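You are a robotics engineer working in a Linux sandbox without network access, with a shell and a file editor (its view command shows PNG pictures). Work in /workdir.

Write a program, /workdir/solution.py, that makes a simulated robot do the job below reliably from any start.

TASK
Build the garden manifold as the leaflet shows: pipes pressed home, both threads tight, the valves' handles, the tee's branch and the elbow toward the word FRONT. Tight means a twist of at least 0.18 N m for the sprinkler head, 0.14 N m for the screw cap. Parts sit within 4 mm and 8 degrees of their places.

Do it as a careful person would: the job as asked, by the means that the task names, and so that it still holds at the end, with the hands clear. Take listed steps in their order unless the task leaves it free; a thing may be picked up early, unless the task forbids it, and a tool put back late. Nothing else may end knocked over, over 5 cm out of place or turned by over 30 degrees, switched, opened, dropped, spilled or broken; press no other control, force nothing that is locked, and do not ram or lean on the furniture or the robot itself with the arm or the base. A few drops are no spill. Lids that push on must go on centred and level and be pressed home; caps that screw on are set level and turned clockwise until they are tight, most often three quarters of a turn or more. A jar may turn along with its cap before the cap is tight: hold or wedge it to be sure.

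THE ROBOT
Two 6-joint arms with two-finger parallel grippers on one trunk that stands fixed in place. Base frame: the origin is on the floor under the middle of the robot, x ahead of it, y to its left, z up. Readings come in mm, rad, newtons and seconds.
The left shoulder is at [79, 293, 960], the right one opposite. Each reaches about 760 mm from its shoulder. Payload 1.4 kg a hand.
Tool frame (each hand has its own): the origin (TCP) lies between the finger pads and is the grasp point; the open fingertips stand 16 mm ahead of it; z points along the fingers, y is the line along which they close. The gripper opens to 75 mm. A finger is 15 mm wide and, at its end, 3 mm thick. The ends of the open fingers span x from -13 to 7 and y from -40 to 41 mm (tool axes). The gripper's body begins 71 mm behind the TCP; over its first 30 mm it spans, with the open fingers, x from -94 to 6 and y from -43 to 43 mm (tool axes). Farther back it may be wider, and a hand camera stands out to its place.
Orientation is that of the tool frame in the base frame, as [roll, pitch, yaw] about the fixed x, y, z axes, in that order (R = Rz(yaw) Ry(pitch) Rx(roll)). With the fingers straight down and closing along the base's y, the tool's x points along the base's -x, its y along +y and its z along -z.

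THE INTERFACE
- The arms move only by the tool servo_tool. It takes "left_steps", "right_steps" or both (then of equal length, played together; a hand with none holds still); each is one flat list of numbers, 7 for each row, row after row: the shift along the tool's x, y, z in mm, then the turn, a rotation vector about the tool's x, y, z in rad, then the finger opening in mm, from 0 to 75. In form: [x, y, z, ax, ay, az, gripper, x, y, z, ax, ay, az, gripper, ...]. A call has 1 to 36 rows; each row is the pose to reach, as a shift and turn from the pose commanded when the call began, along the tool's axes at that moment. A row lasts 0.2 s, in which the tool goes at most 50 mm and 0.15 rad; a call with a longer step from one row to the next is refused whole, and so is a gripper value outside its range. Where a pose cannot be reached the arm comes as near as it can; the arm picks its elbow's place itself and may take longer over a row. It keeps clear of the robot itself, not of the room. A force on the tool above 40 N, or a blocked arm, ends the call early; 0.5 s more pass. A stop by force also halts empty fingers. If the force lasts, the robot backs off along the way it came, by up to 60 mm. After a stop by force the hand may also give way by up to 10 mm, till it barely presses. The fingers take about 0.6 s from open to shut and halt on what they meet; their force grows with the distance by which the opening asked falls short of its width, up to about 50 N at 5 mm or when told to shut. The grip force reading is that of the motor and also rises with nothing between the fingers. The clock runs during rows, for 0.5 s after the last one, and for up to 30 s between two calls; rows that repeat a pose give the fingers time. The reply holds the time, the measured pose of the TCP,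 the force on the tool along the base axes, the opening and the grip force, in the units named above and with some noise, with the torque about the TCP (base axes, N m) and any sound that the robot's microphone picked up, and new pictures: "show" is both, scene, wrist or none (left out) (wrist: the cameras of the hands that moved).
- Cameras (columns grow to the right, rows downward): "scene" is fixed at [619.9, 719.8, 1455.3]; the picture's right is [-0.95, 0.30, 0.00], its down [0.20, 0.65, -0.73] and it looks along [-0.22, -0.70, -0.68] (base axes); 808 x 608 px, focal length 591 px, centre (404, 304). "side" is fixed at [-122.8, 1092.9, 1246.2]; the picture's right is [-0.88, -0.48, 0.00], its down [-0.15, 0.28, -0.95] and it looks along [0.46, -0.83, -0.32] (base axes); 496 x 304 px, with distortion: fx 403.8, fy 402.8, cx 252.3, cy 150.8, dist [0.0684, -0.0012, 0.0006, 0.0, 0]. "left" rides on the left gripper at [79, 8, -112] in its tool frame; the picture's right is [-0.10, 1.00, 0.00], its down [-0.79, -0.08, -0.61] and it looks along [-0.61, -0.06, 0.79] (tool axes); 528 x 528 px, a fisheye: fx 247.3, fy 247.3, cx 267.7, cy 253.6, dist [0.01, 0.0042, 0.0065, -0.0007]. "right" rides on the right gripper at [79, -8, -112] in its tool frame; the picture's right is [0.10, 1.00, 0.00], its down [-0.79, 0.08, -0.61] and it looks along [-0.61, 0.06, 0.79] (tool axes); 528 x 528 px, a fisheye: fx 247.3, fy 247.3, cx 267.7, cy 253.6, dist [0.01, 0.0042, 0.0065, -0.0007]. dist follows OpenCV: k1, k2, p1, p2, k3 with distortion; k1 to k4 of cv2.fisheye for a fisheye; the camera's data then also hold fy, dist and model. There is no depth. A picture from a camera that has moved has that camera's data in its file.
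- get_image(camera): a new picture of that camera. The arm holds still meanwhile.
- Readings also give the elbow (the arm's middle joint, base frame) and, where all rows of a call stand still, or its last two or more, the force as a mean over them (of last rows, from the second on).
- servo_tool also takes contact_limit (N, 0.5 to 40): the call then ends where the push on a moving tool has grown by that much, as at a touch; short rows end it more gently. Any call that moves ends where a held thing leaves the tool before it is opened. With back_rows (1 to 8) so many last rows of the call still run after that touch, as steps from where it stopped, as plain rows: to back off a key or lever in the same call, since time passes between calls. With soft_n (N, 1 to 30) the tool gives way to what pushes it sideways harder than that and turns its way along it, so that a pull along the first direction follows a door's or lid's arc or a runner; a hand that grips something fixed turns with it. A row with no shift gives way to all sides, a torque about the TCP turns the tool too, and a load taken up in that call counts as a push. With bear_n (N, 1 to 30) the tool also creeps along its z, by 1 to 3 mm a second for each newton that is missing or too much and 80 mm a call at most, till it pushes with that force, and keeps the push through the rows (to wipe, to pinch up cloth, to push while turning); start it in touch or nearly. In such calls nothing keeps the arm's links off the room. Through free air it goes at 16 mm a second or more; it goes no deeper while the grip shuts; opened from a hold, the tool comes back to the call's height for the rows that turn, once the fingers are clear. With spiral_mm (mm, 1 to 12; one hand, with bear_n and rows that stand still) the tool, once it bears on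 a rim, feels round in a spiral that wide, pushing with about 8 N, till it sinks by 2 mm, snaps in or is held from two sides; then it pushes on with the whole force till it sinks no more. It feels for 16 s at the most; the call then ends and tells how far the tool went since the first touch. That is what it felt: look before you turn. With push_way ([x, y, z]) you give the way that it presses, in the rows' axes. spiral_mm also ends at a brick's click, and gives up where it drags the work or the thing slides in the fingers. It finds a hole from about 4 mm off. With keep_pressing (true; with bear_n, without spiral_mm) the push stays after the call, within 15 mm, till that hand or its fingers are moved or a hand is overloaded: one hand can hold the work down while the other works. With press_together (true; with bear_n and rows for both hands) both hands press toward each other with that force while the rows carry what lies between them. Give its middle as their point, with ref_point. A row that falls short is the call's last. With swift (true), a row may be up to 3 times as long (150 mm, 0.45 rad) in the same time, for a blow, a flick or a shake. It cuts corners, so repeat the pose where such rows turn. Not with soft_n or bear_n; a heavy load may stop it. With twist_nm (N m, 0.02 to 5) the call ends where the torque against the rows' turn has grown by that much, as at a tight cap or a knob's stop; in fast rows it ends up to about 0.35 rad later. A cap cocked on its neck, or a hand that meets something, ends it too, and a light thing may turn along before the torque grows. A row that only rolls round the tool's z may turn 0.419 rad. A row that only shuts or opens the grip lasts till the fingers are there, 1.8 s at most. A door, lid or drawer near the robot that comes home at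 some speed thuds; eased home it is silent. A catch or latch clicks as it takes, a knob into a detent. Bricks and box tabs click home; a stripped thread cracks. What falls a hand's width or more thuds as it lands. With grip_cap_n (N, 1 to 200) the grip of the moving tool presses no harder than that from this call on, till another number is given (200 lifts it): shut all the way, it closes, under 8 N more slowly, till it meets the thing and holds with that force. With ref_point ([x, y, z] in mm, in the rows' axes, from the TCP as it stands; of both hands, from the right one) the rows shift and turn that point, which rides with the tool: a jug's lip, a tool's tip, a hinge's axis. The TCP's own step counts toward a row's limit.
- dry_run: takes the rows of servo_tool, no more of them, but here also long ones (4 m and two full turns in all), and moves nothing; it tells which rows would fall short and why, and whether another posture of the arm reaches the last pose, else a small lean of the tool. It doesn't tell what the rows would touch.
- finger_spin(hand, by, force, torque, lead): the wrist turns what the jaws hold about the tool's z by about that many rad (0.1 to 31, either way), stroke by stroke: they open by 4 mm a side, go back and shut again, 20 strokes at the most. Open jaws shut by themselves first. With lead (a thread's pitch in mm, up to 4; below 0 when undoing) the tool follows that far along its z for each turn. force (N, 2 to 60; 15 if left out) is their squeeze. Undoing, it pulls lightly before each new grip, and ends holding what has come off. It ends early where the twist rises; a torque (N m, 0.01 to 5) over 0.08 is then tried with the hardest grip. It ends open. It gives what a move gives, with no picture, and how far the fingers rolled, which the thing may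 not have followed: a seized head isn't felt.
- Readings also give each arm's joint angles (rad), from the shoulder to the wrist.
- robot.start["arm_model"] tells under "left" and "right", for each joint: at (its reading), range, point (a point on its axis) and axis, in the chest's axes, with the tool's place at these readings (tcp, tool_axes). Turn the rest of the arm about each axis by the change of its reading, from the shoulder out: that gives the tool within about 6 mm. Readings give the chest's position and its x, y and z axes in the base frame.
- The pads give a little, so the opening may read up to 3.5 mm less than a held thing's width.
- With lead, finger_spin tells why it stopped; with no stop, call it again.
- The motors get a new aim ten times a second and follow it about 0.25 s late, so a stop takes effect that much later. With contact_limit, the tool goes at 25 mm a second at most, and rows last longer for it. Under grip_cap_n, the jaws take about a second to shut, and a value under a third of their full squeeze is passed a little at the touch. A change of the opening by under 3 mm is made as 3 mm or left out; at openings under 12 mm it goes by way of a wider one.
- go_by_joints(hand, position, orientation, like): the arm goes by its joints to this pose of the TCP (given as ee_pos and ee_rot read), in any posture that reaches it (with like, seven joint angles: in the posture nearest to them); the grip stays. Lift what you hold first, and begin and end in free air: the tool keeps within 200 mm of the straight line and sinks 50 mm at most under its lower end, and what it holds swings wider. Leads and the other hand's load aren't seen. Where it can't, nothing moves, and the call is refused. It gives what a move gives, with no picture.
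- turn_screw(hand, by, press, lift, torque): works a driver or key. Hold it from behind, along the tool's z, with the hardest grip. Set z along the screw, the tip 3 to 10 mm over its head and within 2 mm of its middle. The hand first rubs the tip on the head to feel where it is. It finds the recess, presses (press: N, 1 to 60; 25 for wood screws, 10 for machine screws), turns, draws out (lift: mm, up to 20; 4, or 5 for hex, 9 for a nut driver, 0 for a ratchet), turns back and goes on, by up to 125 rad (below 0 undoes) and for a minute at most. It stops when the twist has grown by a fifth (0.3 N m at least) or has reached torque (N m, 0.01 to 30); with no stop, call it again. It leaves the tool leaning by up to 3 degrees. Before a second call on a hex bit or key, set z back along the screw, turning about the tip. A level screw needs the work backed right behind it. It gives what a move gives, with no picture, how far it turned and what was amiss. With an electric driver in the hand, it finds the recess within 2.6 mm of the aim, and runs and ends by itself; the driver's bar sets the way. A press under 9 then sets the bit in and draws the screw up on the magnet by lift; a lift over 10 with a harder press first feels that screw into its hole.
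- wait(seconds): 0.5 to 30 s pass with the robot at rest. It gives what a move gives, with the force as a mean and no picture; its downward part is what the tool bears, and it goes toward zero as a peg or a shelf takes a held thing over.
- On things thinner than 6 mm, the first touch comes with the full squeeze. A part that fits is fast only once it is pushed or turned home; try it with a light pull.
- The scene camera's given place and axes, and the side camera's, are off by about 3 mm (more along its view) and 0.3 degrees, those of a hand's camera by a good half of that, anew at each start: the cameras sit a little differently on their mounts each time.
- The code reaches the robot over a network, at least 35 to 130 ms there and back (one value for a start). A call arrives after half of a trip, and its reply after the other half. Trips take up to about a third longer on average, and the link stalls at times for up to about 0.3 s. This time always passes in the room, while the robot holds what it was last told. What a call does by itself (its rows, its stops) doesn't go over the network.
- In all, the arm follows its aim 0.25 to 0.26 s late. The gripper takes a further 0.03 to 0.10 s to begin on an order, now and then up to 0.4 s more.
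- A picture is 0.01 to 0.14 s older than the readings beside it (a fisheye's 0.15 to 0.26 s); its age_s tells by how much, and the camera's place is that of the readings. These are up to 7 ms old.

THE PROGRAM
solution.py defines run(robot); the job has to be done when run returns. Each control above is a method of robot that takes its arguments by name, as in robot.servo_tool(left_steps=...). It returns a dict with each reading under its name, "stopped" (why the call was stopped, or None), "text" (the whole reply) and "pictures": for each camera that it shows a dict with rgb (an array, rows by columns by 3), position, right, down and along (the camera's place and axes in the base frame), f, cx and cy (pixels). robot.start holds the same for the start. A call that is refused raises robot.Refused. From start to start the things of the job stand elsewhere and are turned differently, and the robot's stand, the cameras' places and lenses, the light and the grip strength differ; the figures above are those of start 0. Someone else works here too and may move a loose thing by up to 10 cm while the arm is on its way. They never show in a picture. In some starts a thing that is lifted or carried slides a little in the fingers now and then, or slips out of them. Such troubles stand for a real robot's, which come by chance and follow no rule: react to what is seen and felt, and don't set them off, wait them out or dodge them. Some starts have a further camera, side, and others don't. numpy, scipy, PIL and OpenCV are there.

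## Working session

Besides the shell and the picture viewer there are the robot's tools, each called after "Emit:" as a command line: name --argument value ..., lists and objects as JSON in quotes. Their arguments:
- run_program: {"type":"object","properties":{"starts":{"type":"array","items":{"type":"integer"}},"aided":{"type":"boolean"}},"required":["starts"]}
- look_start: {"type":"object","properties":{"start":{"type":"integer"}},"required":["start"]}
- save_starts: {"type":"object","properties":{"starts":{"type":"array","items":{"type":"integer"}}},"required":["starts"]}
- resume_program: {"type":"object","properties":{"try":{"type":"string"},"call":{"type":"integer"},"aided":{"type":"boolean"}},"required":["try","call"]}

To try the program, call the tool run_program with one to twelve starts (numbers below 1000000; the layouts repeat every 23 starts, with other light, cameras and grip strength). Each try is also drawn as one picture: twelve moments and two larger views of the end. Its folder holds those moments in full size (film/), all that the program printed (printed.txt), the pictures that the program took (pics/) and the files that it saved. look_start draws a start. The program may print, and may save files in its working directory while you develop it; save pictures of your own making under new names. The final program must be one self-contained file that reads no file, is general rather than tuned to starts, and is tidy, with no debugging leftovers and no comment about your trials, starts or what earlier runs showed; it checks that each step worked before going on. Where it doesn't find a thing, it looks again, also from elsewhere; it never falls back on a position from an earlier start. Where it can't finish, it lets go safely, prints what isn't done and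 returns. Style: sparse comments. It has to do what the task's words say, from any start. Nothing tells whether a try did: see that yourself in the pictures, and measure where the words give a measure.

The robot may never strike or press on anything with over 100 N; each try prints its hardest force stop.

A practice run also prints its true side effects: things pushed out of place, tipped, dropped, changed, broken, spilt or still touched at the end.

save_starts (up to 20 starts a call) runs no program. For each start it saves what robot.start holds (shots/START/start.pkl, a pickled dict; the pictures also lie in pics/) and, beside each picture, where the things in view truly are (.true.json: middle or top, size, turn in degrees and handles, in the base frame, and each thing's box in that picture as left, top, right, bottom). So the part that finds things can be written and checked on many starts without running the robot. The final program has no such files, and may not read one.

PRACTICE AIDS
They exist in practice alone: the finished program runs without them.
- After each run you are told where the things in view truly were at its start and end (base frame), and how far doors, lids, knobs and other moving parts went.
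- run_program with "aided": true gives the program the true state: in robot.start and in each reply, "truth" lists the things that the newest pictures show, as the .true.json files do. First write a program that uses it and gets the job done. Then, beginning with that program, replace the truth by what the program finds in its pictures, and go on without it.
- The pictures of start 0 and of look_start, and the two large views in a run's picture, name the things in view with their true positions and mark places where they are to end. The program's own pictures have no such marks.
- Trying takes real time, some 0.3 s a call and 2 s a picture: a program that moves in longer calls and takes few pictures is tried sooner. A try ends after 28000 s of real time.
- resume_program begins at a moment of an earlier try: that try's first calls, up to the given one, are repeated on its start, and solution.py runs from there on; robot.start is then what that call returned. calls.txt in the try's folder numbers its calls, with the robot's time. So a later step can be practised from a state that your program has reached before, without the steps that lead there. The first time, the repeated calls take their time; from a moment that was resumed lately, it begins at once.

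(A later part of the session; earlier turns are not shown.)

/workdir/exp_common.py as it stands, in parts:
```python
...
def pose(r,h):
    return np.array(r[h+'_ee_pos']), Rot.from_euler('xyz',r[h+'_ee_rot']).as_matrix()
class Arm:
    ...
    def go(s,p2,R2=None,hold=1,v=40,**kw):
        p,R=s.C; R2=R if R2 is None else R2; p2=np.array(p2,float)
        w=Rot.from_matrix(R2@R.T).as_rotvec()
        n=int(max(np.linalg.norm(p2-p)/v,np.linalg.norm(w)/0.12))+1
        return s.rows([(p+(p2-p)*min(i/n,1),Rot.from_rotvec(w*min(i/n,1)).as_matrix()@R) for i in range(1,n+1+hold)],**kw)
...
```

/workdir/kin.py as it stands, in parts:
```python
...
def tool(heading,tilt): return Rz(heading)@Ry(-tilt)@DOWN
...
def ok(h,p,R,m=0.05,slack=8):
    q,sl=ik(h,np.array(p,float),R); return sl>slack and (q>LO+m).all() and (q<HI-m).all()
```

Emit:
run_program --starts '[1,2]' --aided true

```text
start 1: the program ran to its end; ended at 117 s after 123 calls; force stops 0; side effects: none; picture: runs/005_start1/film.png
truly, at the start (base frame, mm): manifold header middle [497.0, 64.0, 767.0], turned -96.0 degrees; threaded adaptor middle [377.0, -206.0, 752.0], turned -116.0 degrees; rubber washer middle [377.0, -256.0, 738.0], turned -90.0 degrees; blue-handled stop valve middle [552.0, -256.0, 768.0], turned -90.0 degrees; red-handled stop valve middle [552.0, -311.0, 768.0], turned -90.0 degrees; banded tee middle [548.0, -366.0, 768.0], turned -90.0 degrees; hose tail middle [469.0, -283.0, 756.0], turned -90.0 degrees; spout elbow middle [454.0, -338.0, 756.0], turned -90.0 degrees; stop end middle [534.0, -418.0, 744.0], turned 80.0 degrees; long pipe middle [559.0, 412.0, 786.0], turned -90.0 degrees; short pipe middle [481.0, 397.0, 740.0], turned 45.0 degrees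; short pipe middle [463.0, 348.0, 769.0], turned -90.0 degrees; long pipe middle [526.0, 348.0, 786.0], turned -90.0 degrees; sprinkler head middle [375.0, -335.0, 744.0], turned -155.0 degrees; screw cap middle [379.0, -390.0, 738.0], turned -27.0 degrees; stub pipe middle [370.0, 412.0, 760.0], turned -90.0 degrees
truly, at the end (base frame, mm): manifold header middle [497.0, 64.0, 767.0], turned -96.0 degrees; threaded adaptor middle [377.0, -206.0, 752.0], turned -116.0 degrees; rubber washer middle [377.0, -256.0, 738.0], turned -90.0 degrees; blue-handled stop valve middle [552.0, -256.0, 768.0], turned -90.0 degrees; red-handled stop valve middle [552.0, -311.0, 768.0], turned -90.0 degrees; banded tee middle [548.0, -366.0, 768.0], turned -90.0 degrees; hose tail middle [469.0, -283.0, 756.0], turned -90.0 degrees; spout elbow middle [454.0, -338.0, 756.0], turned -90.0 degrees; stop end middle [534.0, -418.0, 744.0], turned 80.0 degrees; long pipe middle [559.0, 412.0, 786.0], turned -90.0 degrees; short pipe middle [481.0, 397.0, 740.0], turned 45.0 degrees; short pipe middle [463.0, 348.0, 769.0], turned -90.0 degrees; long pipe middle [526.0, 348.0, 786.0], turned -90.0 degrees; sprinkler head middle [375.0, -335.0, 744.0], turned -155.0 degrees; screw cap middle [379.0, -390.0, 738.0], turned -27.0 degrees; stub pipe middle [370.0, 412.0, 760.0], turned -90.0 degrees
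0.02, 0.0] gap 74.9 0.1
plain t 77.8 cmd [520. -80. 930.] err [ 1.4  -2.   -8.4  -0.5   1.06  0.1 ] F [1.2, 0.5, 0.3] T [0.02, 0.03, -0.01] gap 74.9 0.0
dither 12 t 80.2 cmd [520. -80. 930.] err [-0.7  -0.4  -2.5  -0.15  0.4   0.04] F [0.2, 0.8, 0.8] T [0.01, -0.02, 0.02] gap 74.9 0.0
plain t 82.2 cmd [520. -80. 930.] err [-0.7  -0.9   4.    0.37 -0.81  0.08] F [-1.2, -1.4, -1.1] T [0.01, -0.04, 0.03] gap 74.9 0.0
dither 12 t 84.6 cmd [520. -80. 930.] err [-1.   -0.4  -4.   -0.17  0.45  0.04] F [-0.3, -0.1, -0.5] T [0.0, 0.01, 0.0] gap 74.9 0.0
plain t 86.5 cmd [520. -80. 930.] err [-1.2  -0.1  -3.7  -0.17  0.45 -0.07] F [-0.2, 0.1, 0.4] T [0.0, 0.02, -0.07] gap 74.9 0.1
dither 12 t 88.9 cmd [520. -80. 930.] err [ 0.6   0.2  -3.1  -0.21  0.43  0.  ] F [0.9, 0.1, 0.1] T [-0.01, -0.01, 0.0] gap 74.9 0.1
plain t 90.9 cmd [520. -80. 930.] err [ 1.9  -1.1  -5.9  -0.23  0.55  0.21] F [2.0, 0.6, -1.2] T [0.02, -0.02, 0.01] gap 74.9 0.1
  iter [0.7 1.2 2.1] [-0.   -0.3   0.06]
  iter [-0.1  0.6  0.8] [-0.01 -0.11 -0.03]
  iter [-0.5 -1.3 -1.5] [-0.09  0.3  -0.07]
  iter [-1.5 -0.2 -1.4] [-0.09  0.3  -0.02]
  iter [-1.4 -0.2 -0.9] [-0.04  0.2  -0.02]
  iter [-1.3 -0.2 -0.9] [-0.04  0.2  -0.02]
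plain t 97.7 cmd [520. -80. 930.] err [ 2.7  -3.1  -5.5  -0.23  0.55 -0.02] F [1.4, 0.4, 0.0] T [-0.02, -0.01, 0.02] gap 74.9 0.1
  iter [0.1 2.9 1.9] [-0.03 -0.25  0.17]
  iter [-1.   0.8 -0.2] [-0.02  0.08  0.06]
  iter [-1.8  0.2 -0.2] [ 0.09  0.14 -0.11]
  iter [-1.8  0.5 -0.4] [0.03 0.24 0.01]
  iter [-0.8 -0.3  0.2] [ 0.05  0.05 -0.07]
  iter [-0.8 -0.2  0.3] [ 0.05  0.05 -0.07]
plain t 104.5 cmd [520. -80. 930.] err [-2.4  -0.8   4.    0.24 -0.56  0.08] F [-1.6, 0.9, 0.3] T [0.01, 0.03, 0.0] gap 74.9 0.1
  iter [-0.6 -0.4 -2.8] [-0.11  0.16  0.01]
  iter [1.4 1.1 1.7] [-0.02  0.08  0.06]
  iter [2.3 1.5 2.2] [ 0.04 -0.21  0.08]
  iter [ 1.7  0.2 -0.4] [0.01 0.03 0.06]
  iter [-0.5 -0.5 -3.2] [-0.22  0.36 -0.04]
  iter [-0.5 -0.7 -3.2] [-0.22  0.36 -0.04]
plain t 111.3 cmd [520. -80. 930.] err [ 0.4  -1.1  -0.2   0.11  0.28  0.15] F [1.5, 0.7, 0.2] T [0.03, 0.06, 0.01] gap 74.9 0.0
  iter [ 0.2 -0.6 -0.2] [0.11 0.28 0.15]
  iter [0.3 0.6 0.2] [-0.34 -0.03 -0.16]
  iter [ 0.   0.  -1.2] [-0.25 -0.11 -0.12]
  iter [-0.4  0.6 -1.7] [-0.08 -0.15  0.  ]
  iter [-0.1  0.  -1.5] [-0.08 -0.15 -0.05]
  iter [-1.5 -0.9 -3.1] [-0.21  0.43 -0.06]
real 94.86568212509155
real 99.48929524421692
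real 102.31066179275513
taken dict_keys(['stopped', 'text', 'taken', 'truth', 'pictures'])

start 2: the program ran to its end; ended at 117 s after 123 calls; force stops 0; side effects: none; picture: runs/005_start2/film.png
truly, at the start (base frame, mm): manifold header middle [464.0, -95.0, 767.0], turned -92.0 degrees; threaded adaptor middle [355.0, -353.0, 752.0], turned -12.0 degrees; rubber washer middle [327.0, -406.0, 738.0], turned -90.0 degrees; blue-handled stop valve middle [502.0, -406.0, 768.0], turned -90.0 degrees; red-handled stop valve middle [502.0, -461.0, 768.0], turned -90.0 degrees; banded tee middle [498.0, -516.0, 768.0], turned -90.0 degrees; hose tail middle [446.0, -445.0, 756.0], turned 11.0 degrees; spout elbow middle [404.0, -488.0, 756.0], turned -90.0 degrees; stop end middle [490.0, -594.0, 733.0], turned 3.0 degrees; long pipe middle [499.0, 261.0, 786.0], turned -89.0 degrees; short pipe middle [436.0, 260.0, 769.0], turned -89.0 degrees; short pipe middle [405.0, 195.0, 769.0], turned -89.0 degrees; long pipe middle [468.0, 197.0, 786.0], turned -89.0 degrees; sprinkler head middle [342.0, -458.0, 744.0], turned -95.0 degrees; screw cap middle [296.0, -507.0, 738.0], turned -38.0 degrees; stub pipe middle [310.0, 257.0, 760.0], turned -89.0 degrees
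truly, at the end (base frame, mm): manifold header middle [464.0, -95.0, 767.0], turned -92.0 degrees; threaded adaptor middle [355.0, -353.0, 752.0], turned -12.0 degrees; rubber washer middle [327.0, -406.0, 738.0], turned -90.0 degrees; blue-handled stop valve middle [502.0, -406.0, 768.0], turned -90.0 degrees; red-handled stop valve middle [502.0, -461.0, 768.0], turned -90.0 degrees; banded tee middle [498.0, -516.0, 768.0], turned -90.0 degrees; hose tail middle [446.0, -445.0, 756.0], turned 11.0 degrees; spout elbow middle [404.0, -488.0, 756.0], turned -90.0 degrees; stop end middle [490.0, -594.0, 733.0], turned 3.0 degrees; long pipe middle [499.0, 261.0, 786.0], turned -89.0 degrees; short pipe middle [436.0, 260.0, 769.0], turned -89.0 degrees; short pipe middle [405.0, 195.0, 769.0], turned -89.0 degrees; long pipe middle [468.0, 197.0, 786.0], turned -89.0 degrees; sprinkler head middle [342.0, -458.0, 744.0], turned -95.0 degrees; screw cap middle [296.0, -507.0, 738.0], turned -38.0 degrees; stub pipe middle [310.0, 257.0, 760.0], turned -89.0 degrees
0 0.0
plain t 78.1 cmd [520. -80. 930.] err [-3.   -1.1  -7.7  -0.26  0.8  -0.22] F [-0.9, 0.2, -1.4] T [-0.01, 0.0, -0.04] gap 75.0 0.0
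dither 12 t 80.5 cmd [520. -80. 930.] err [-0.2  -1.5  -3.   -0.13  0.28 -0.06] F [0.4, 0.0, 0.0] T [-0.01, 0.01, 0.01] gap 75.0 0.0
plain t 82.4 cmd [520. -80. 930.] err [-1.    0.8   5.    0.52 -0.99 -0.15] F [-1.7, -1.2, -0.5] T [-0.01, 0.0, 0.0] gap 75.0 0.1
dither 12 t 84.8 cmd [520. -80. 930.] err [-0.2  -1.   -3.   -0.19  0.38 -0.06] F [-0.3, -0.1, -0.2] T [-0.01, 0.0, 0.01] gap 75.0 0.1
plain t 86.8 cmd [520. -80. 930.] err [ 0.9   0.5  -3.6  -0.25  0.67 -0.26] F [1.6, 0.9, 0.6] T [0.02, 0.01, -0.03] gap 75.0 0.1
dither 12 t 89.2 cmd [520. -80. 930.] err [-0.3  -1.1  -2.5  -0.13  0.28 -0.06] F [0.4, -0.6, 0.4] T [-0.02, 0.02, -0.03] gap 75.0 0.0
plain t 91.2 cmd [520. -80. 930.] err [ 1.9  -0.8   1.3  -0.   -0.04 -0.56] F [1.7, 0.5, -0.8] T [-0.02, 0.03, 0.01] gap 75.0 0.1
  iter [ 0.6 -0.3 -0.1] [-0.11  0.16 -0.16]
  iter [-0.2 -0.2 -1.3] [-0.17  0.26 -0.16]
  iter [-0.3  0.6 -1. ] [-0.04  0.2   0.33]
  iter [-1.9 -0.3 -5.4] [-0.04  0.2   0.21]
  iter [-1.7 -1.2 -4.3] [-0.15  0.4   0.21]
  iter [1.  1.3 0.9] [ 0.04 -0.21  0.31]
plain t 97.8 cmd [520. -80. 930.] err [-0.9  -1.9   4.1   0.01 -0.56  0.22] F [-1.6, -1.8, 0.0] T [-0.02, -0.02, 0.04] gap 75.0 0.2
  iter [-0.1  0.1 -2.4] [-0.08  0.18 -0.06]
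  iter [0.6 0.2 0.3] [-0.08  0.18  0.05]
  iter [0.6 0.3 0.3] [-0.08  0.18  0.05]
  iter [0.8 0.3 0.6] [-0.02  0.08 -0.11]
  iter [ 0.4  0.2 -0.6] [-0.05  0.06 -0.04]
  iter [-0.3 -0.4 -4.1] [-0.05  0.06 -0.15]
plain t 104.8 cmd [520. -80. 930.] err [ 3.9   3.2  -1.3   0.34 -0.24 -0.24] F [1.4, 1.4, -0.6] T [0.03, -0.03, -0.01] gap 75.0 0.1
  iter [-0.7 -1.  -3.1] [-0.41  0.45  0.  ]
  iter [-2.4 -1.6 -2. ] [-0.29  0.39 -0.03]
  iter [-2.2 -1.9 -1.9] [-0.29  0.39 -0.03]
  iter [-2.1 -0.9 -1.3] [-0.15  0.4   0.21]
  iter [-0.3 -0.3  0.1] [ 0.07 -0.07  0.06]
  iter [-0.3 -0.3  0.2] [ 0.07 -0.07  0.06]
plain t 111.9 cmd [520. -80. 930.] err [ 5.3   0.7  -2.    0.18 -0.46  0.37] F [1.4, 0.5, 0.1] T [0.01, 0.0, 0.03] gap 75.0 0.0
  iter [-1.1 -1.1 -2.3] [-0.43  0.31  0.15]
  iter [-1.5 -0.9 -1.9] [-0.1   0.49 -0.16]
  iter [-1.  -1.1 -0.1] [ 0.05  0.38 -0.26]
  iter [-1.3  0.4  0.4] [-0.04  0.2  -0.07]
  iter [-1.2  0.1  0.1] [-0.04  0.2  -0.19]
  iter [1.5 1.  1.4] [ 0.24 -0.56 -0.03]
real 97.19878935813904
real 102.03064203262329
real 104.16348576545715
taken dict_keys(['stopped', 'text', 'taken', 'truth', 'pictures'])
```

```bash
cd /workdir; cat runs/005_start1/printed.txt | cut -c1-170; grep real runs/005_start2/printed.txt; ls -l --time-style=full-iso runs/005*/printed.txt
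```

```text
 t 2.4 cmd [520. -80. 930.] err [ 0.4   1.3   7.5   0.34 -0.5  -0.7 ] F [-0.5, -0.1, 0.8] T [0.0, 0.02, -0.01] gap 74.9 0.0
ax0 1 t 3.2 cmd [521. -80. 930.] err [-0.2   1.3   6.3   0.29 -0.4  -0.7 ] F [-1.4, 0.4, 1.2] T [-0.01, 0.04, -0.01] gap 74.9 0.0
ax0 2 t 4.0 cmd [522. -80. 930.] err [-1.    1.1   4.4   0.25 -0.16 -0.62] F [-0.8, -1.0, 0.6] T [-0.03, -0.02, 0.01] gap 74.9 0.0
ax0 3 t 4.8 cmd [523. -80. 930.] err [-1.8   0.8   3.8   0.23 -0.11 -0.28] F [0.2, 0.8, 0.6] T [-0.02, 0.04, -0.01] gap 74.9 0.1
ax0 4 t 5.5 cmd [524. -80. 930.] err [-2.4   0.4   3.6   0.21 -0.25 -0.36] F [-1.3, 0.0, 0.6] T [0.01, -0.02, -0.04] gap 74.9 0.1
ax0 6 t 6.3 cmd [526. -80. 930.] err [-3.6  -1.    1.4   0.08  0.07 -0.38] F [-1.5, -1.3, 0.1] T [0.0, 0.0, -0.04] gap 74.9 0.1
ax0 8 t 7.1 cmd [528. -80. 930.] err [-3.6  -0.9   1.1   0.14 -0.03 -0.32] F [-1.8, -0.8, 0.0] T [0.01, 0.01, -0.03] gap 74.9 0.0
ax0 10 t 7.9 cmd [530. -80. 930.] err [-3.7  -0.6   1.3   0.15 -0.15 -0.42] F [-1.4, -0.4, -1.0] T [-0.02, 0.03, -0.06] gap 74.9 0.0
ax0 9 t 8.7 cmd [529. -80. 930.] err [-2.7  -0.5   0.8   0.1  -0.05 -0.36] F [-2.1, -1.0, 0.6] T [-0.01, -0.01, -0.02] gap 74.9 0.0
ax0 8 t 9.5 cmd [528. -80. 930.] err [-1.8  -0.5   0.9   0.1  -0.05 -0.36] F [-1.3, -1.4, 0.0] T [-0.02, 0.0, 0.01] gap 74.9 0.1
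ax0 6 t 10.3 cmd [526. -80. 930.] err [ 0.1  -0.4   0.9   0.15 -0.15 -0.36] F [0.0, 0.1, -0.2] T [-0.04, 0.04, -0.03] gap 74.9 0.0
ax0 4 t 11.1 cmd [524. -80. 930.] err [ 1.    0.1   0.    0.07  0.   -0.3 ] F [0.9, 0.9, -0.3] T [-0.04, -0.03, -0.03] gap 74.9 0.1
ax0 2 t 11.9 cmd [522. -80. 930.] err [ 0.7  -0.9  -3.7  -0.1   0.49 -0.22] F [1.3, 0.6, -0.2] T [0.01, 0.01, 0.0] gap 74.9 0.1
ax0 0 t 12.7 cmd [520. -80. 930.] err [ 0.8  -0.7  -4.8  -0.16  0.59 -0.22] F [2.8, 0.6, 0.3] T [0.0, 0.05, -0.02] gap 74.9 0.0
ax0 -2 t 13.5 cmd [518. -80. 930.] err [ 0.8  -1.6  -5.4  -0.21  0.69 -0.11] F [1.9, 0.3, 0.3] T [-0.01, 0.03, -0.02] gap 74.9 0.1
ax0 -4 t 14.2 cmd [516. -80. 930.] err [ 1.3  -1.9  -4.6  -0.21  0.69 -0.11] F [1.4, -0.2, 0.1] T [-0.01, 0.02, 0.03] gap 74.9 0.0
ax0 -6 t 15.0 cmd [514. -80. 930.] err [ 1.2  -1.1  -4.9  -0.21  0.69  0.01] F [1.4, 0.6, -0.3] T [0.0, 0.02, 0.02] gap 74.9 0.0
ax0 -3 t 15.8 cmd [517. -80. 930.] err [-1.6  -1.2  -5.   -0.21  0.69  0.01] F [0.2, -0.5, -0.1] T [-0.01, -0.02, 0.01] gap 74.9 0.0
ax0 0 t 16.6 cmd [520. -80. 930.] err [-4.   -1.5  -4.6  -0.16  0.59 -0.05] F [-1.1, -0.7, -0.7] T [-0.01, 0.02, -0.02] gap 74.9 0.0
ax1 1 t 17.5 cmd [520. -79. 930.] err [-2.   -0.9  -1.3  -0.04  0.2   0.04] F [-1.4, -1.8, -1.2] T [-0.03, -0.02, 0.02] gap 74.9 0.1
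ax1 2 t 18.3 cmd [520. -78. 930.] err [-1.9  -1.8  -1.1   0.02  0.1   0.04] F [-1.3, -0.1, -0.7] T [-0.01, 0.02, 0.06] gap 74.9 0.1
ax1 3 t 19.1 cmd [520. -77. 930.] err [-0.9  -1.    0.9   0.16 -0.15  0.1 ] F [-1.0, -0.6, -1.2] T [0.03, -0.01, 0.06] gap 74.9 0.1
ax1 4 t 19.9 cmd [520. -76. 930.] err [-0.6  -1.1   1.4   0.21 -0.25  0.21] F [-1.7, -0.4, -0.7] T [0.01, 0.0, 0.06] gap 74.9 0.1
ax1 6 t 20.6 cmd [520. -74. 930.] err [-0.8   0.    1.6   0.21 -0.25  0.33] F [-0.7, -1.7, -0.3] T [0.02, 0.0, 0.05] gap 74.9 0.1
ax1 8 t 21.4 cmd [520. -72. 930.] err [-1.2  -0.7   1.7   0.27 -0.35  0.21] F [-1.8, -0.5, -0.6] T [0.02, 0.04, 0.0] gap 74.9 0.0
ax1 10 t 22.2 cmd [520. -70. 930.] err [-0.1  -1.9   2.5   0.27 -0.35  0.33] F [-0.9, -0.7, -0.6] T [-0.03, -0.02, 0.03] gap 74.9 0.0
ax1 9 t 23.1 cmd [520. -71. 930.] err [ 0.   -0.9   2.6   0.29 -0.4   0.33] F [-0.6, -0.5, 0.0] T [-0.01, 0.03, 0.02] gap 74.9 0.0
ax1 8 t 23.9 cmd [520. -72. 930.] err [ 0.1  -0.1   2.6   0.29 -0.4   0.33] F [-1.1, -0.1, 0.0] T [-0.01, 0.01, 0.03] gap 74.9 0.1
ax1 6 t 24.6 cmd [520. -74. 930.] err [ 0.5   1.    2.6   0.29 -0.4   0.1 ] F [-0.5, 0.7, 0.4] T [0.0, 0.0, 0.01] gap 74.9 0.1
ax1 4 t 25.4 cmd [520. -76. 930.] err [ 1.    2.1   2.3   0.29 -0.4   0.1 ] F [0.0, -0.3, 0.4] T [0.05, -0.01, -0.02] gap 74.9 0.1
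ax1 2 t 26.2 cmd [520. -78. 930.] err [ 1.1   3.5   2.3   0.29 -0.4  -0.02] F [0.2, 0.5, 0.7] T [0.01, -0.01, -0.02] gap 74.9 0.0
ax1 0 t 27.0 cmd [520. -80. 930.] err [ 1.1   3.2   0.9   0.21 -0.25 -0.07] F [1.2, 0.8, -0.6] T [0.0, -0.03, 0.0] gap 74.9 0.1
ax1 -2 t 27.8 cmd [520. -82. 930.] err [ 2.1   2.9   0.8   0.08 -0.19 -0.28] F [1.7, 0.5, 0.4] T [0.0, -0.03, -0.03] gap 74.9 0.0
ax1 -4 t 28.6 cmd [520. -84. 930.] err [ 0.7   1.8  -2.4  -0.17  0.26 -0.28] F [1.1, 0.8, 0.2] T [0.0, -0.02, -0.02] gap 74.9 0.0
ax1 -6 t 29.4 cmd [520. -86. 930.] err [ 0.1   2.1  -4.2  -0.24  0.41 -0.27] F [1.1, 1.1, -0.8] T [-0.01, 0.01, -0.04] gap 74.9 0.0
ax1 -3 t 30.2 cmd [520. -83. 930.] err [-0.1  -0.4  -4.6  -0.24  0.41 -0.27] F [0.8, 0.2, -0.2] T [-0.01, -0.01, -0.02] gap 74.9 0.0
ax1 0 t 30.9 cmd [520. -80. 930.] err [-0.9  -2.1  -4.5  -0.21  0.43 -0.06] F [-0.7, 0.1, 0.4] T [0.0, -0.01, -0.03] gap 74.9 0.0
ax2 1 t 31.7 cmd [520. -80. 931.] err [-1.   -1.9  -5.3  -0.21  0.43 -0.06] F [-0.7, -0.3, -0.3] T [0.01, 0.0, 0.01] gap 74.9 0.0
ax2 2 t 32.5 cmd [520. -80. 932.] err [-1.   -1.8  -6.3  -0.21  0.43 -0.06] F [-0.9, 0.0, -0.9] T [0.01, -0.01, -0.01] gap 74.9 0.0
ax2 3 t 33.3 cmd [520. -80. 933.] err [-1.1  -2.2  -7.4  -0.31  0.51 -0.05] F [0.1, -0.8, -0.1] T [0.01, -0.02, -0.03] gap 74.9 0.1
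ax2 4 t 34.1 cmd [520. -80. 934.] err [-0.7  -2.2  -7.5  -0.32  0.64 -0.11] F [-1.7, 0.0, 0.1] T [0.03, -0.06, 0.02] gap 74.9 0.1
ax2 6 t 34.9 cmd [520. -80. 936.] err [-1.2  -2.3  -9.2  -0.35  0.69 -0.11] F [0.4, -0.1, -0.3] T [0.01, -0.03, 0.0] gap 74.9 0.1
ax2 8 t 35.7 cmd [520. -80. 938.] err [-1.   -2.1  -9.5  -0.43  0.84 -0.11] F [-1.0, 0.0, -0.5] T [-0.01, -0.02, 0.01] gap 74.9 0.1
ax2 10 t 36.5 cmd [520. -80. 940.] err [ -1.7   -2.5  -11.4   -0.51   0.99  -0.11] F [-0.5, 0.0, -1.2] T [0.02, -0.02, -0.03] gap 74.9 0.1
ax2 9 t 37.3 cmd [520. -80. 939.] err [-1.6  -1.8  -9.9  -0.46  0.89  0.  ] F [-0.6, -1.3, -1.5] T [0.01, 0.0, 0.0] gap 74.9 0.1
ax2 8 t 38.0 cmd [520. -80. 938.] err [-1.6  -1.8  -8.8  -0.46  0.89  0.  ] F [0.6, -0.3, 0.7] T [0.01, 0.01, -0.02] gap 74.9 0.1
ax2 6 t 38.8 cmd [520. -80. 936.] err [-1.5  -1.9  -6.8  -0.46  0.89  0.  ] F [0.0, 0.0, -1.1] T [-0.01, 0.01, 0.01] gap 74.9 0.1
ax2 4 t 39.6 cmd [520. -80. 934.] err [-1.5  -1.7  -4.7  -0.46  0.89  0.  ] F [-0.5, 0.4, -0.7] T [-0.03, -0.01, 0.0] gap 74.9 0.1
ax2 2 t 40.4 cmd [520. -80. 932.] err [-0.5  -1.7  -2.2  -0.32  0.64  0.  ] F [0.9, 0.7, -0.6] T [-0.05, 0.0, 0.0] gap 74.9 0.0
ax2 0 t 41.2 cmd [520. -80. 930.] err [ 0.9  -1.    0.7  -0.13  0.28  0.  ] F [0.8, -0.3, 0.9] T [-0.02, 0.04, -0.01] gap 74.9 0.0
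ax2 -2 t 42.0 cmd [520. -80. 928.] err [ 0.2  -1.    0.5  -0.15  0.14 -0.09] F [-0.1, -0.5, 0.5] T [-0.05, 0.02, 0.0] gap 74.9 0.1
ax2 -4 t 42.8 cmd [520. -80. 926.] err [ 0.9  -0.9   2.8  -0.07 -0.01 -0.15] F [0.1, 0.7, 0.0] T [0.01, 0.02, 0.03] gap 74.9 0.1
ax2 -6 t 43.6 cmd [520. -80. 924.] err [ 0.4  -1.    3.   -0.07 -0.01 -0.15] F [0.2, 0.4, 0.3] T [0.01, 0.05, 0.0] gap 74.9 0.0
ax2 -3 t 44.4 cmd [520. -80. 927.] err [ 0.5  -1.2   0.2  -0.07 -0.01 -0.15] F [-0.4, 0.7, 0.3] T [-0.04, -0.02, -0.02] gap 74.9 0.1
ax2 0 t 45.1 cmd [520. -80. 930.] err [ 0.4  -1.1  -2.8  -0.1   0.04 -0.15] F [-1.1, -0.8, -0.1] T [0.03, -0.04, -0.02] gap 74.9 0.0
wait t 48.7 cmd [520. -80. 930.] err [ 0.5  -1.   -2.7  -0.07 -0.01 -0.15] F [0.1, -0.3, 0.1] T [0.02, -0.02, 0.03] gap 74.9 0.0
real 39.898969888687134
plain t 50.7 cmd [520. -80. 930.] err [-1.6   1.6   5.2   0.19 -0.39  0.02] F [-0.2, 0.0, -0.1] T [-0.02, 0.04, -0.01] gap 74.9 0.1
dither 4 t 53.1 cmd [520. -80. 930.] err [-0.3   0.4   0.5   0.07 -0.07  0.  ] F [-0.2, -0.3, -0.2] T [0.01, -0.03, -0.04] gap 74.9 0.1
plain t 55.1 cmd [520. -80. 930.] err [-3.8  -1.4   0.4   0.02  0.1   0.21] F [-1.7, -1.0, -0.4] T [0.0, -0.01, 0.01] gap 74.9 0.1
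dither 4 t 57.5 cmd [520. -80. 930.] err [ 0.7   0.6   2.2   0.21 -0.25 -0.02] F [0.6, -0.2, 0.1] T [0.02, 0.01, -0.03] gap 74.9 0.0
plain t 59.8 cmd [520. -80. 930.] err [ 0.5   0.1  -3.9  -0.35  0.94  0.41] F [1.9, -0.2, -0.7] T [0.0, 0.0, 0.0] gap 74.9 0.0
dither 4 t 62.2 cmd [520. -80. 930.] err [ 0.1   0.   -3.2  -0.16  0.59  0.18] F [-0.2, -0.9, -0.4] T [-0.01, 0.02, 0.01] gap 74.9 0.1
plain t 64.2 cmd [520. -80. 930.] err [-1.4  -0.1   4.3   0.29 -0.4   0.21] F [-1.9, -1.3, 0.8] T [-0.02, 0.01, 0.0] gap 74.9 0.0
dither 8 t 66.6 cmd [520. -80. 930.] err [-1.    0.2  -1.7  -0.04  0.2   0.04] F [-1.9, -0.7, -0.2] T [0.0, -0.01, 0.02] gap 74.9 0.1
plain t 69.0 cmd [520. -80. 930.] err [ 1.2  -2.2  -4.   -0.28  0.65  0.21] F [1.8, 0.0, 0.2] T [0.0, 0.01, 0.05] gap 74.9 0.1
dither 8 t 71.3 cmd [520. -80. 930.] err [-1.3  -0.2  -2.9  -0.12  0.35  0.04] F [0.2, 0.0, -0.5] T [0.01, 0.04, 0.0] gap 74.9 0.0
plain t 73.3 cmd [520. -80. 930.] err [-1.7   1.3   4.    0.27 -0.54 -0.16] F [-1.6, -1.0, -0.9] T [0.01, -0.01, -0.03] gap 74.9 0.1
dither 8 t 75.7 cmd [520. -80. 930.] err [ 0.9   0.7   0.9   0.02 -0.09 -0.1 ] F [0.0, 0.5, -0.3] T [-0.02, -0.02, 0.0] gap 74.9 0.1
plain t 77.8 cmd [520. -80. 930.] err [ 1.4  -2.   -8.4  -0.5   1.06  0.1 ] F [1.2, 0.5, 0.3] T [0.02, 0.03, -0.01] gap 74.9 0.0
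dither 12 t 80.2 cmd [520. -80. 930.] err [-0.7  -0.4  -2.5  -0.15  0.4   0.04] F [0.2, 0.8, 0.8] T [0.01, -0.02, 0.02] gap 74.9 0.0
plain t 82.2 cmd [520. -80. 930.] err [-0.7  -0.9   4.    0.37 -0.81  0.08] F [-1.2, -1.4, -1.1] T [0.01, -0.04, 0.03] gap 74.9 0.0
dither 12 t 84.6 cmd [520. -80. 930.] err [-1.   -0.4  -4.   -0.17  0.45  0.04] F [-0.3, -0.1, -0.5] T [0.0, 0.01, 0.0] gap 74.9 0.0
plain t 86.5 cmd [520. -80. 930.] err [-1.2  -0.1  -3.7  -0.17  0.45 -0.07] F [-0.2, 0.1, 0.4] T [0.0, 0.02, -0.07] gap 74.9 0.1
dither 12 t 88.9 cmd [520. -80. 930.] err [ 0.6   0.2  -3.1  -0.21  0.43  0.  ] F [0.9, 0.1, 0.1] T [-0.01, -0.01, 0.0] gap 74.9 0.1
plain t 90.9 cmd [520. -80. 930.] err [ 1.9  -1.1  -5.9  -0.23  0.55  0.21] F [2.0, 0.6, -1.2] T [0.02, -0.02, 0.01] gap 74.9 0.1
  iter [0.7 1.2 2.1] [-0.   -0.3   0.06]
  iter [-0.1  0.6  0.8] [-0.01 -0.11 -0.03]
  iter [-0.5 -1.3 -1.5] [-0.09  0.3  -0.07]
  iter [-1.5 -0.2 -1.4] [-0.09  0.3  -0.02]
  iter [-1.4 -0.2 -0.9] [-0.04  0.2  -0.02]
  iter [-1.3 -0.2 -0.9] [-0.04  0.2  -0.02]
plain t 97.7 cmd [520. -80. 930.] err [ 2.7  -3.1  -5.5  -0.23  0.55 -0.02] F [1.4, 0.4, 0.0] T [-0.02, -0.01, 0.02] gap 74.9 0.1
  iter [0.1 2.9 1.9] [-0.03 -0.25  0.17]
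  iter [-1.   0.8 -0.2] [-0.02  0.08  0.06]
  iter [-1.8  0.2 -0.2] [ 0.09  0.14 -0.11]
  iter [-1.8  0.5 -0.4] [0.03 0.24 0.01]
  iter [-0.8 -0.3  0.2] [ 0.05  0.05 -0.07]
  iter [-0.8 -0.2  0.3] [ 0.05  0.05 -0.07]
plain t 104.5 cmd [520. -80. 930.] err [-2.4  -0.8   4.    0.24 -0.56  0.08] F [-1.6, 0.9, 0.3] T [0.01, 0.03, 0.0] gap 74.9 0.1
  iter [-0.6 -0.4 -2.8] [-0.11  0.16  0.01]
  iter [1.4 1.1 1.7] [-0.02  0.08  0.06]
  iter [2.3 1.5 2.2] [ 0.04 -0.21  0.08]
  iter [ 1.7  0.2 -0.4] [0.01 0.03 0.06]
  iter [-0.5 -0.5 -3.2] [-0.22  0.36 -0.04]
  iter [-0.5 -0.7 -3.2] [-0.22  0.36 -0.04]
plain t 111.3 cmd [520. -80. 930.] err [ 0.4  -1.1  -0.2   0.11  0.28  0.15] F [1.5, 0.7, 0.2] T [0.03, 0.06, 0.01] gap 74.9 0.0
  iter [ 0.2 -0.6 -0.2] [0.11 0.28 0.15]
  iter [0.3 0.6 0.2] [-0.34 -0.03 -0.16]
  iter [ 0.   0.  -1.2] [-0.25 -0.11 -0.12]
  iter [-0.4  0.6 -1.7] [-0.08 -0.15  0.  ]
  iter [-0.1  0.  -1.5] [-0.08 -0.15 -0.05]
  iter [-1.5 -0.9 -3.1] [-0.21  0.43 -0.06]
real 94.86568212509155
real 99.48929524421692
real 102.31066179275513
taken dict_keys(['stopped', 'text', 'taken', 'truth', 'pictures'])
real 41.53047704696655
real 97.19878935813904
real 102.03064203262329
real 104.16348576545715
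-rw-r--r-- 1 agent agent 11395 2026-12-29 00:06:17.326546877 +0000 runs/005_start1/printed.txt
-rw-r--r-- 1 agent agent 11368 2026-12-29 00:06:19.174546945 +0000 runs/005_start2/printed.txt
```

```bash
cd /workdir; cat >> exp_common.py <<'E'
LOG=[]
def snap(A,tag=''):
    r=A.robot.get_image(camera=A.h)
    LOG.append(dict(tag=tag,hand=A.h,pic=r['pictures'][A.h],pose=pose(A.r,A.h),truth=r.get('truth'),gap=A.r[A.h+'_finger_gap'],F=A.r[A.h+'_wrist_force']))
    return LOG[-1]
def dump(): pickle.dump(LOG,open('log.pkl','wb'))
E
cat kin.py exp_common.py > solution.py; cat >> solution.py <<'E'
def run(robot):
    T={t['name']:t for t in robot.start['truth']}
    w=np.array(T['rubber washer']['centre']); H=T['manifold header']; hc=np.array(H['centre']); a=np.radians(H['yaw']); u=np.array([np.cos(a),np.sin(a),0])
    if u[1]>0: u=-u
    Ls,Rs=Arm(robot,'left'),Arm(robot,'right')
    def view(A,p,heading,tilt,tag=''):
        R=tool(np.radians(heading),np.radians(tilt))
        if not ok(A.h,p,R): return
        A.go(p,R,hold=2); snap(A,tag)
    view(Ls,[330,420,1000],0,20); view(Rs,[330,-420,1000],0,20)
    A=Rs; x,y=w[:2]
    view(A,[x+120,y-90,950],0,15,'over')
    view(A,[x+120,y-90,880],0,15,'over')
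    for dx,dy,z,hd,tl in [(40,0,805,0,10),(40,-60,805,0,10),(40,-120,805,0,10),(40,-120,810,0,35),(40,-60,810,0,35),(40,0,810,0,35),(100,-20,830,0,35),(110,-80,830,0,35),(110,-140,830,30,35),(175,-110,840,30,35),(175,-55,840,0,35),(175,0,840,-30,35),(175,0,850,0,15),(175,-55,850,0,60),(175,-90,850,50,55),(175,-90,850,80,45),(100,-90,850,80,45)]:
        view(A,[x+dx,y+dy,z],hd,tl,'fit')
    view(A,[x+60,y,930],20,30)
    for k,z,hd,tl in [(2,850,20,35),(2,850,50,55),(1,850,30,35),(0,850,40,45),(1,920,30,45),(0,950,40,45)]:
        p=hc+u*80*k; p[2]=z; view(A,p,hd,tl,'header')
    view(A,[330,-300,1000],0,20)
    A=Ls; x,y=x,y+636
    view(A,[x+100,y,980],0,15,'over')
    for dx,dy,z,hd,tl in [(100,0,900,0,15),(0,30,880,0,35),(70,-20,880,0,35),(160,30,880,0,35),(160,-20,880,30,50)]:
        view(A,[x+dx,y+dy,z],hd,tl,'pipes')
    for k,z,hd,tl in [(-2,930,-10,25),(-2,850,-10,25),(-2,850,-40,55),(-1,850,-20,35),(0,850,-30,45),(-1,920,-30,45),(0,950,-30,45)]:
        p=hc+u*80*k; p[2]=z; view(A,p,hd,tl,'header')
    dump()
E
```

```text
(no output)
```

Emit:
run_program --starts '[28,30,39,1,21,12]' --aided true

```text
start 28: the program ran to its end; ended at 74 s after 80 calls; force stops 0; side effects: none; picture: runs/006_start28/film.png
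truly, at the start (base frame, mm): manifold header middle [410.0, -53.0, 767.0], turned 110.0 degrees; threaded adaptor middle [419.0, -328.0, 752.0], turned -90.0 degrees; rubber washer middle [327.0, -356.0, 738.0], turned -90.0 degrees; blue-handled stop valve middle [521.0, -343.0, 768.0], turned -67.0 degrees; red-handled stop valve middle [502.0, -411.0, 768.0], turned -90.0 degrees; banded tee middle [498.0, -466.0, 768.0], turned -90.0 degrees; hose tail middle [419.0, -383.0, 756.0], turned -90.0 degrees; spout elbow middle [404.0, -438.0, 756.0], turned -90.0 degrees; stop end middle [360.0, -513.0, 744.0], turned -134.0 degrees; long pipe middle [529.0, 327.0, 786.0], turned -81.0 degrees; short pipe middle [466.0, 316.0, 769.0], turned -81.0 degrees; short pipe middle [458.0, 224.0, 740.0], turned 80.0 degrees; long pipe middle [507.0, 258.0, 786.0], turned -81.0 degrees; sprinkler head middle [327.0, -411.0, 751.0], turned -90.0 degrees; screw cap middle [437.0, -526.0, 737.0], turned -29.0 degrees; stub pipe middle [342.0, 296.0, 760.0], turned -81.0 degrees
truly, at the end (base frame, mm): manifold header middle [410.0, -53.0, 767.0], turned 110.0 degrees; threaded adaptor middle [419.0, -328.0, 752.0], turned -90.0 degrees; rubber washer middle [327.0, -356.0, 738.0], turned -90.0 degrees; blue-handled stop valve middle [521.0, -343.0, 768.0], turned -67.0 degrees; red-handled stop valve middle [502.0, -411.0, 768.0], turned -90.0 degrees; banded tee middle [498.0, -466.0, 768.0], turned -90.0 degrees; hose tail middle [419.0, -383.0, 756.0], turned -90.0 degrees; spout elbow middle [404.0, -438.0, 756.0], turned -90.0 degrees; stop end middle [360.0, -513.0, 744.0], turned -134.0 degrees; long pipe middle [529.0, 327.0, 786.0], turned -81.0 degrees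; short pipe middle [466.0, 316.0, 769.0], turned -81.0 degrees; short pipe middle [458.0, 224.0, 740.0], turned 80.0 degrees; long pipe middle [507.0, 258.0, 786.0], turned -81.0 degrees; sprinkler head middle [327.0, -411.0, 751.0], turned -90.0 degrees; screw cap middle [437.0, -526.0, 737.0], turned -29.0 degrees; stub pipe middle [342.0, 296.0, 760.0], turned -81.0 degrees

start 30: the program ran to its end; ended at 80 s after 84 calls; force stops 0; side effects: none; picture: runs/006_start30/film.png
truly, at the start (base frame, mm): manifold header middle [441.0, 121.0, 767.0], turned -90.0 degrees; threaded adaptor middle [314.0, -100.0, 743.0], turned -88.0 degrees; rubber washer middle [327.0, -206.0, 738.0], turned -90.0 degrees; blue-handled stop valve middle [502.0, -206.0, 768.0], turned -90.0 degrees; red-handled stop valve middle [502.0, -261.0, 768.0], turned -90.0 degrees; banded tee middle [498.0, -316.0, 768.0], turned -90.0 degrees; hose tail middle [419.0, -233.0, 756.0], turned -90.0 degrees; spout elbow middle [404.0, -288.0, 756.0], turned -90.0 degrees; stop end middle [495.0, -386.0, 733.0], turned -176.0 degrees; long pipe middle [521.0, 471.0, 786.0], turned -91.0 degrees; short pipe middle [458.0, 473.0, 769.0], turned -91.0 degrees; short pipe middle [423.0, 410.0, 769.0], turned -91.0 degrees; long pipe middle [486.0, 408.0, 786.0], turned -91.0 degrees; sprinkler head middle [327.0, -261.0, 751.0], turned -90.0 degrees; screw cap middle [328.0, -332.0, 738.0], turned -45.0 degrees; stub pipe middle [336.0, 440.0, 740.0], turned -53.0 degrees
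truly, at the end (base frame, mm): manifold header middle [441.0, 121.0, 767.0], turned -90.0 degrees; threaded adaptor middle [314.0, -100.0, 743.0], turned -88.0 degrees; rubber washer middle [327.0, -206.0, 738.0], turned -90.0 degrees; blue-handled stop valve middle [502.0, -206.0, 768.0], turned -90.0 degrees; red-handled stop valve middle [502.0, -261.0, 768.0], turned -90.0 degrees; banded tee middle [498.0, -316.0, 768.0], turned -90.0 degrees; hose tail middle [419.0, -233.0, 756.0], turned -90.0 degrees; spout elbow middle [404.0, -288.0, 756.0], turned -90.0 degrees; stop end middle [495.0, -386.0, 733.0], turned -176.0 degrees; long pipe middle [521.0, 471.0, 786.0], turned -91.0 degrees; short pipe middle [458.0, 473.0, 769.0], turned -91.0 degrees; short pipe middle [423.0, 410.0, 769.0], turned -91.0 degrees; long pipe middle [486.0, 408.0, 786.0], turned -91.0 degrees; sprinkler head middle [327.0, -261.0, 751.0], turned -90.0 degrees; screw cap middle [328.0, -332.0, 738.0], turned -45.0 degrees; stub pipe middle [336.0, 440.0, 740.0], turned -53.0 degrees

start 39: the program ran to its end; ended at 73 s after 78 calls; force stops 0; side effects: none; picture: runs/006_start39/film.png
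truly, at the start (base frame, mm): manifold header middle [570.0, 10.0, 767.0], turned -90.0 degrees; threaded adaptor middle [460.0, -191.0, 743.0], turned 162.0 degrees; rubber washer middle [427.0, -306.0, 738.0], turned -90.0 degrees; blue-handled stop valve middle [602.0, -306.0, 768.0], turned -90.0 degrees; red-handled stop valve middle [602.0, -361.0, 768.0], turned -90.0 degrees; banded tee middle [598.0, -416.0, 768.0], turned -90.0 degrees; hose tail middle [519.0, -333.0, 756.0], turned -90.0 degrees; spout elbow middle [493.0, -421.0, 742.0], turned 113.0 degrees; stop end middle [567.0, -461.0, 744.0], turned 81.0 degrees; long pipe middle [590.0, 375.0, 786.0], turned -87.0 degrees; short pipe middle [512.0, 389.0, 740.0], turned -36.0 degrees; short pipe middle [498.0, 306.0, 769.0], turned -87.0 degrees; long pipe middle [561.0, 309.0, 786.0], turned -87.0 degrees; sprinkler head middle [427.0, -361.0, 751.0], turned -90.0 degrees; screw cap middle [417.0, -465.0, 738.0], turned 69.0 degrees; stub pipe middle [402.0, 365.0, 760.0], turned -87.0 degrees
truly, at the end (base frame, mm): manifold header middle [570.0, 10.0, 767.0], turned -90.0 degrees; threaded adaptor middle [460.0, -191.0, 743.0], turned 162.0 degrees; rubber washer middle [427.0, -306.0, 738.0], turned -90.0 degrees; blue-handled stop valve middle [602.0, -306.0, 768.0], turned -90.0 degrees; red-handled stop valve middle [602.0, -361.0, 768.0], turned -90.0 degrees; banded tee middle [598.0, -416.0, 768.0], turned -90.0 degrees; hose tail middle [519.0, -333.0, 756.0], turned -90.0 degrees; spout elbow middle [493.0, -421.0, 742.0], turned 113.0 degrees; stop end middle [567.0, -461.0, 744.0], turned 81.0 degrees; long pipe middle [590.0, 375.0, 786.0], turned -87.0 degrees; short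 pipe middle [512.0, 389.0, 740.0], turned -36.0 degrees; short pipe middle [498.0, 306.0, 769.0], turned -87.0 degrees; long pipe middle [561.0, 309.0, 786.0], turned -87.0 degrees; sprinkler head middle [427.0, -361.0, 751.0], turned -90.0 degrees; screw cap middle [417.0, -465.0, 738.0], turned 69.0 degrees; stub pipe middle [402.0, 365.0, 760.0], turned -87.0 degrees

start 1: the program ran to its end; ended at 81 s after 84 calls; force stops 0; side effects: none; picture: runs/006_start1/film.png
truly, at the start (base frame, mm): manifold header middle [497.0, 64.0, 767.0], turned -96.0 degrees; threaded adaptor middle [377.0, -206.0, 752.0], turned -116.0 degrees; rubber washer middle [377.0, -256.0, 738.0], turned -90.0 degrees; blue-handled stop valve middle [552.0, -256.0, 768.0], turned -90.0 degrees; red-handled stop valve middle [552.0, -311.0, 768.0], turned -90.0 degrees; banded tee middle [548.0, -366.0, 768.0], turned -90.0 degrees; hose tail middle [469.0, -283.0, 756.0], turned -90.0 degrees; spout elbow middle [454.0, -338.0, 756.0], turned -90.0 degrees; stop end middle [534.0, -418.0, 744.0], turned 80.0 degrees; long pipe middle [559.0, 412.0, 786.0], turned -90.0 degrees; short pipe middle [481.0, 397.0, 740.0], turned 45.0 degrees; short pipe middle [463.0, 348.0, 769.0], turned -90.0 degrees; long pipe middle [526.0, 348.0, 786.0], turned -90.0 degrees; sprinkler head middle [375.0, -335.0, 744.0], turned -155.0 degrees; screw cap middle [379.0, -390.0, 738.0], turned -27.0 degrees; stub pipe middle [370.0, 412.0, 760.0], turned -90.0 degrees
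truly, at the end (base frame, mm): manifold header middle [497.0, 64.0, 767.0], turned -96.0 degrees; threaded adaptor middle [377.0, -206.0, 752.0], turned -116.0 degrees; rubber washer middle [377.0, -256.0, 738.0], turned -90.0 degrees; blue-handled stop valve middle [552.0, -256.0, 768.0], turned -90.0 degrees; red-handled stop valve middle [552.0, -311.0, 768.0], turned -90.0 degrees; banded tee middle [548.0, -366.0, 768.0], turned -90.0 degrees; hose tail middle [469.0, -283.0, 756.0], turned -90.0 degrees; spout elbow middle [454.0, -338.0, 756.0], turned -90.0 degrees; stop end middle [534.0, -418.0, 744.0], turned 80.0 degrees; long pipe middle [559.0, 412.0, 786.0], turned -90.0 degrees; short pipe middle [481.0, 397.0, 740.0], turned 45.0 degrees; short pipe middle [463.0, 348.0, 769.0], turned -90.0 degrees; long pipe middle [526.0, 348.0, 786.0], turned -90.0 degrees; sprinkler head middle [375.0, -335.0, 744.0], turned -155.0 degrees; screw cap middle [379.0, -390.0, 738.0], turned -27.0 degrees; stub pipe middle [370.0, 412.0, 760.0], turned -90.0 degrees

start 21: the program ran to its end; ended at 82 s after 80 calls; force stops 0; side effects: none; picture: runs/006_start21/film.png
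truly, at the start (base frame, mm): manifold header middle [449.0, -43.0, 767.0], turned -84.0 degrees; threaded adaptor middle [396.0, -320.0, 752.0], turned 89.0 degrees; rubber washer middle [327.0, -356.0, 738.0], turned -90.0 degrees; blue-handled stop valve middle [502.0, -356.0, 768.0], turned -90.0 degrees; red-handled stop valve middle [502.0, -411.0, 768.0], turned -90.0 degrees; banded tee middle [498.0, -466.0, 768.0], turned -90.0 degrees; hose tail middle [419.0, -383.0, 756.0], turned -90.0 degrees; spout elbow middle [404.0, -438.0, 756.0], turned -90.0 degrees; stop end middle [394.0, -551.0, 733.0], turned -179.0 degrees; long pipe middle [509.0, 329.0, 786.0], turned -84.0 degrees; short pipe middle [446.0, 323.0, 769.0], turned -84.0 degrees; short pipe middle [403.0, 269.0, 740.0], turned -64.0 degrees; long pipe middle [482.0, 262.0, 786.0], turned -84.0 degrees; sprinkler head middle [327.0, -411.0, 751.0], turned -90.0 degrees; screw cap middle [300.0, -462.0, 738.0], turned 95.0 degrees; stub pipe middle [320.0, 311.0, 760.0], turned -84.0 degrees
truly, at the end (base frame, mm): manifold header middle [449.0, -43.0, 767.0], turned -84.0 degrees; threaded adaptor middle [396.0, -320.0, 752.0], turned 89.0 degrees; rubber washer middle [327.0, -356.0, 738.0], turned -90.0 degrees; blue-handled stop valve middle [502.0, -356.0, 768.0], turned -90.0 degrees; red-handled stop valve middle [502.0, -411.0, 768.0], turned -90.0 degrees; banded tee middle [498.0, -466.0, 768.0], turned -90.0 degrees; hose tail middle [419.0, -383.0, 756.0], turned -90.0 degrees; spout elbow middle [404.0, -438.0, 756.0], turned -90.0 degrees; stop end middle [394.0, -551.0, 733.0], turned -179.0 degrees; long pipe middle [509.0, 329.0, 786.0], turned -84.0 degrees;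 short pipe middle [446.0, 323.0, 769.0], turned -84.0 degrees; short pipe middle [403.0, 269.0, 740.0], turned -64.0 degrees; long pipe middle [482.0, 262.0, 786.0], turned -84.0 degrees; sprinkler head middle [327.0, -411.0, 751.0], turned -90.0 degrees; screw cap middle [300.0, -462.0, 738.0], turned 95.0 degrees; stub pipe middle [320.0, 311.0, 760.0], turned -84.0 degrees

start 12: the program ran to its end; ended at 78 s after 80 calls; force stops 0; side effects: none; picture: runs/006_start12/film.png
truly, at the start (base frame, mm): manifold header middle [450.0, -44.0, 767.0], turned -97.0 degrees; threaded adaptor middle [419.0, -328.0, 752.0], turned -90.0 degrees; rubber washer middle [327.0, -356.0, 738.0], turned -90.0 degrees; blue-handled stop valve middle [502.0, -356.0, 768.0], turned -90.0 degrees; red-handled stop valve middle [502.0, -411.0, 768.0], turned -90.0 degrees; banded tee middle [498.0, -466.0, 768.0], turned -90.0 degrees; hose tail middle [419.0, -383.0, 756.0], turned -90.0 degrees; spout elbow middle [404.0, -438.0, 756.0], turned -90.0 degrees; stop end middle [486.0, -576.0, 735.0], turned 155.0 degrees; long pipe middle [523.0, 327.0, 786.0], turned -88.0 degrees; short pipe middle [472.0, 299.0, 740.0], turned -69.0 degrees; short pipe middle [429.0, 260.0, 769.0], turned -88.0 degrees; long pipe middle [491.0, 262.0, 786.0], turned -88.0 degrees; sprinkler head middle [327.0, -411.0, 751.0], turned -90.0 degrees; screw cap middle [327.0, -466.0, 738.0], turned -90.0 degrees; stub pipe middle [334.0, 322.0, 760.0], turned -88.0 degrees
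truly, at the end (base frame, mm): manifold header middle [450.0, -44.0, 767.0], turned -97.0 degrees; threaded adaptor middle [419.0, -328.0, 752.0], turned -90.0 degrees; rubber washer middle [327.0, -356.0, 738.0], turned -90.0 degrees; blue-handled stop valve middle [502.0, -356.0, 768.0], turned -90.0 degrees; red-handled stop valve middle [502.0, -411.0, 768.0], turned -90.0 degrees; banded tee middle [498.0, -466.0, 768.0], turned -90.0 degrees; hose tail middle [419.0, -383.0, 756.0], turned -90.0 degrees; spout elbow middle [404.0, -438.0, 756.0], turned -90.0 degrees; stop end middle [486.0, -576.0, 735.0], turned 155.0 degrees; long pipe middle [523.0, 327.0, 786.0], turned -88.0 degrees; short pipe middle [472.0, 299.0, 740.0], turned -69.0 degrees; short pipe middle [429.0, 260.0, 769.0], turned -88.0 degrees; long pipe middle [491.0, 262.0, 786.0], turned -88.0 degrees; sprinkler head middle [327.0, -411.0, 751.0], turned -90.0 degrees; screw cap middle [327.0, -466.0, 738.0], turned -90.0 degrees; stub pipe middle [334.0, 322.0, 760.0], turned -88.0 degrees
```

```bash
cd /workdir; ls -l --time-style=full-iso runs/006*/printed.txt; ls runs/006_start28
```

```text
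-rw-r--r-- 1 agent agent 0 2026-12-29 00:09:52.807362567 +0000 runs/006_start1/printed.txt
-rw-r--r-- 1 agent agent 0 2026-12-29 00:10:45.858672475 +0000 runs/006_start12/printed.txt
-rw-r--r-- 1 agent agent 0 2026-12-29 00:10:27.947717852 +0000 runs/006_start21/printed.txt
-rw-r--r-- 1 agent agent 0 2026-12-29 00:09:52.757411910 +0000 runs/006_start28/printed.txt
-rw-r--r-- 1 agent agent 0 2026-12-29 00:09:51.877520302 +0000 runs/006_start30/printed.txt
-rw-r--r-- 1 agent agent 0 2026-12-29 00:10:27.989187820 +0000 runs/006_start39/printed.txt
calls.txt
film
film.png
log.pkl
pics
printed.txt
solution.py
```

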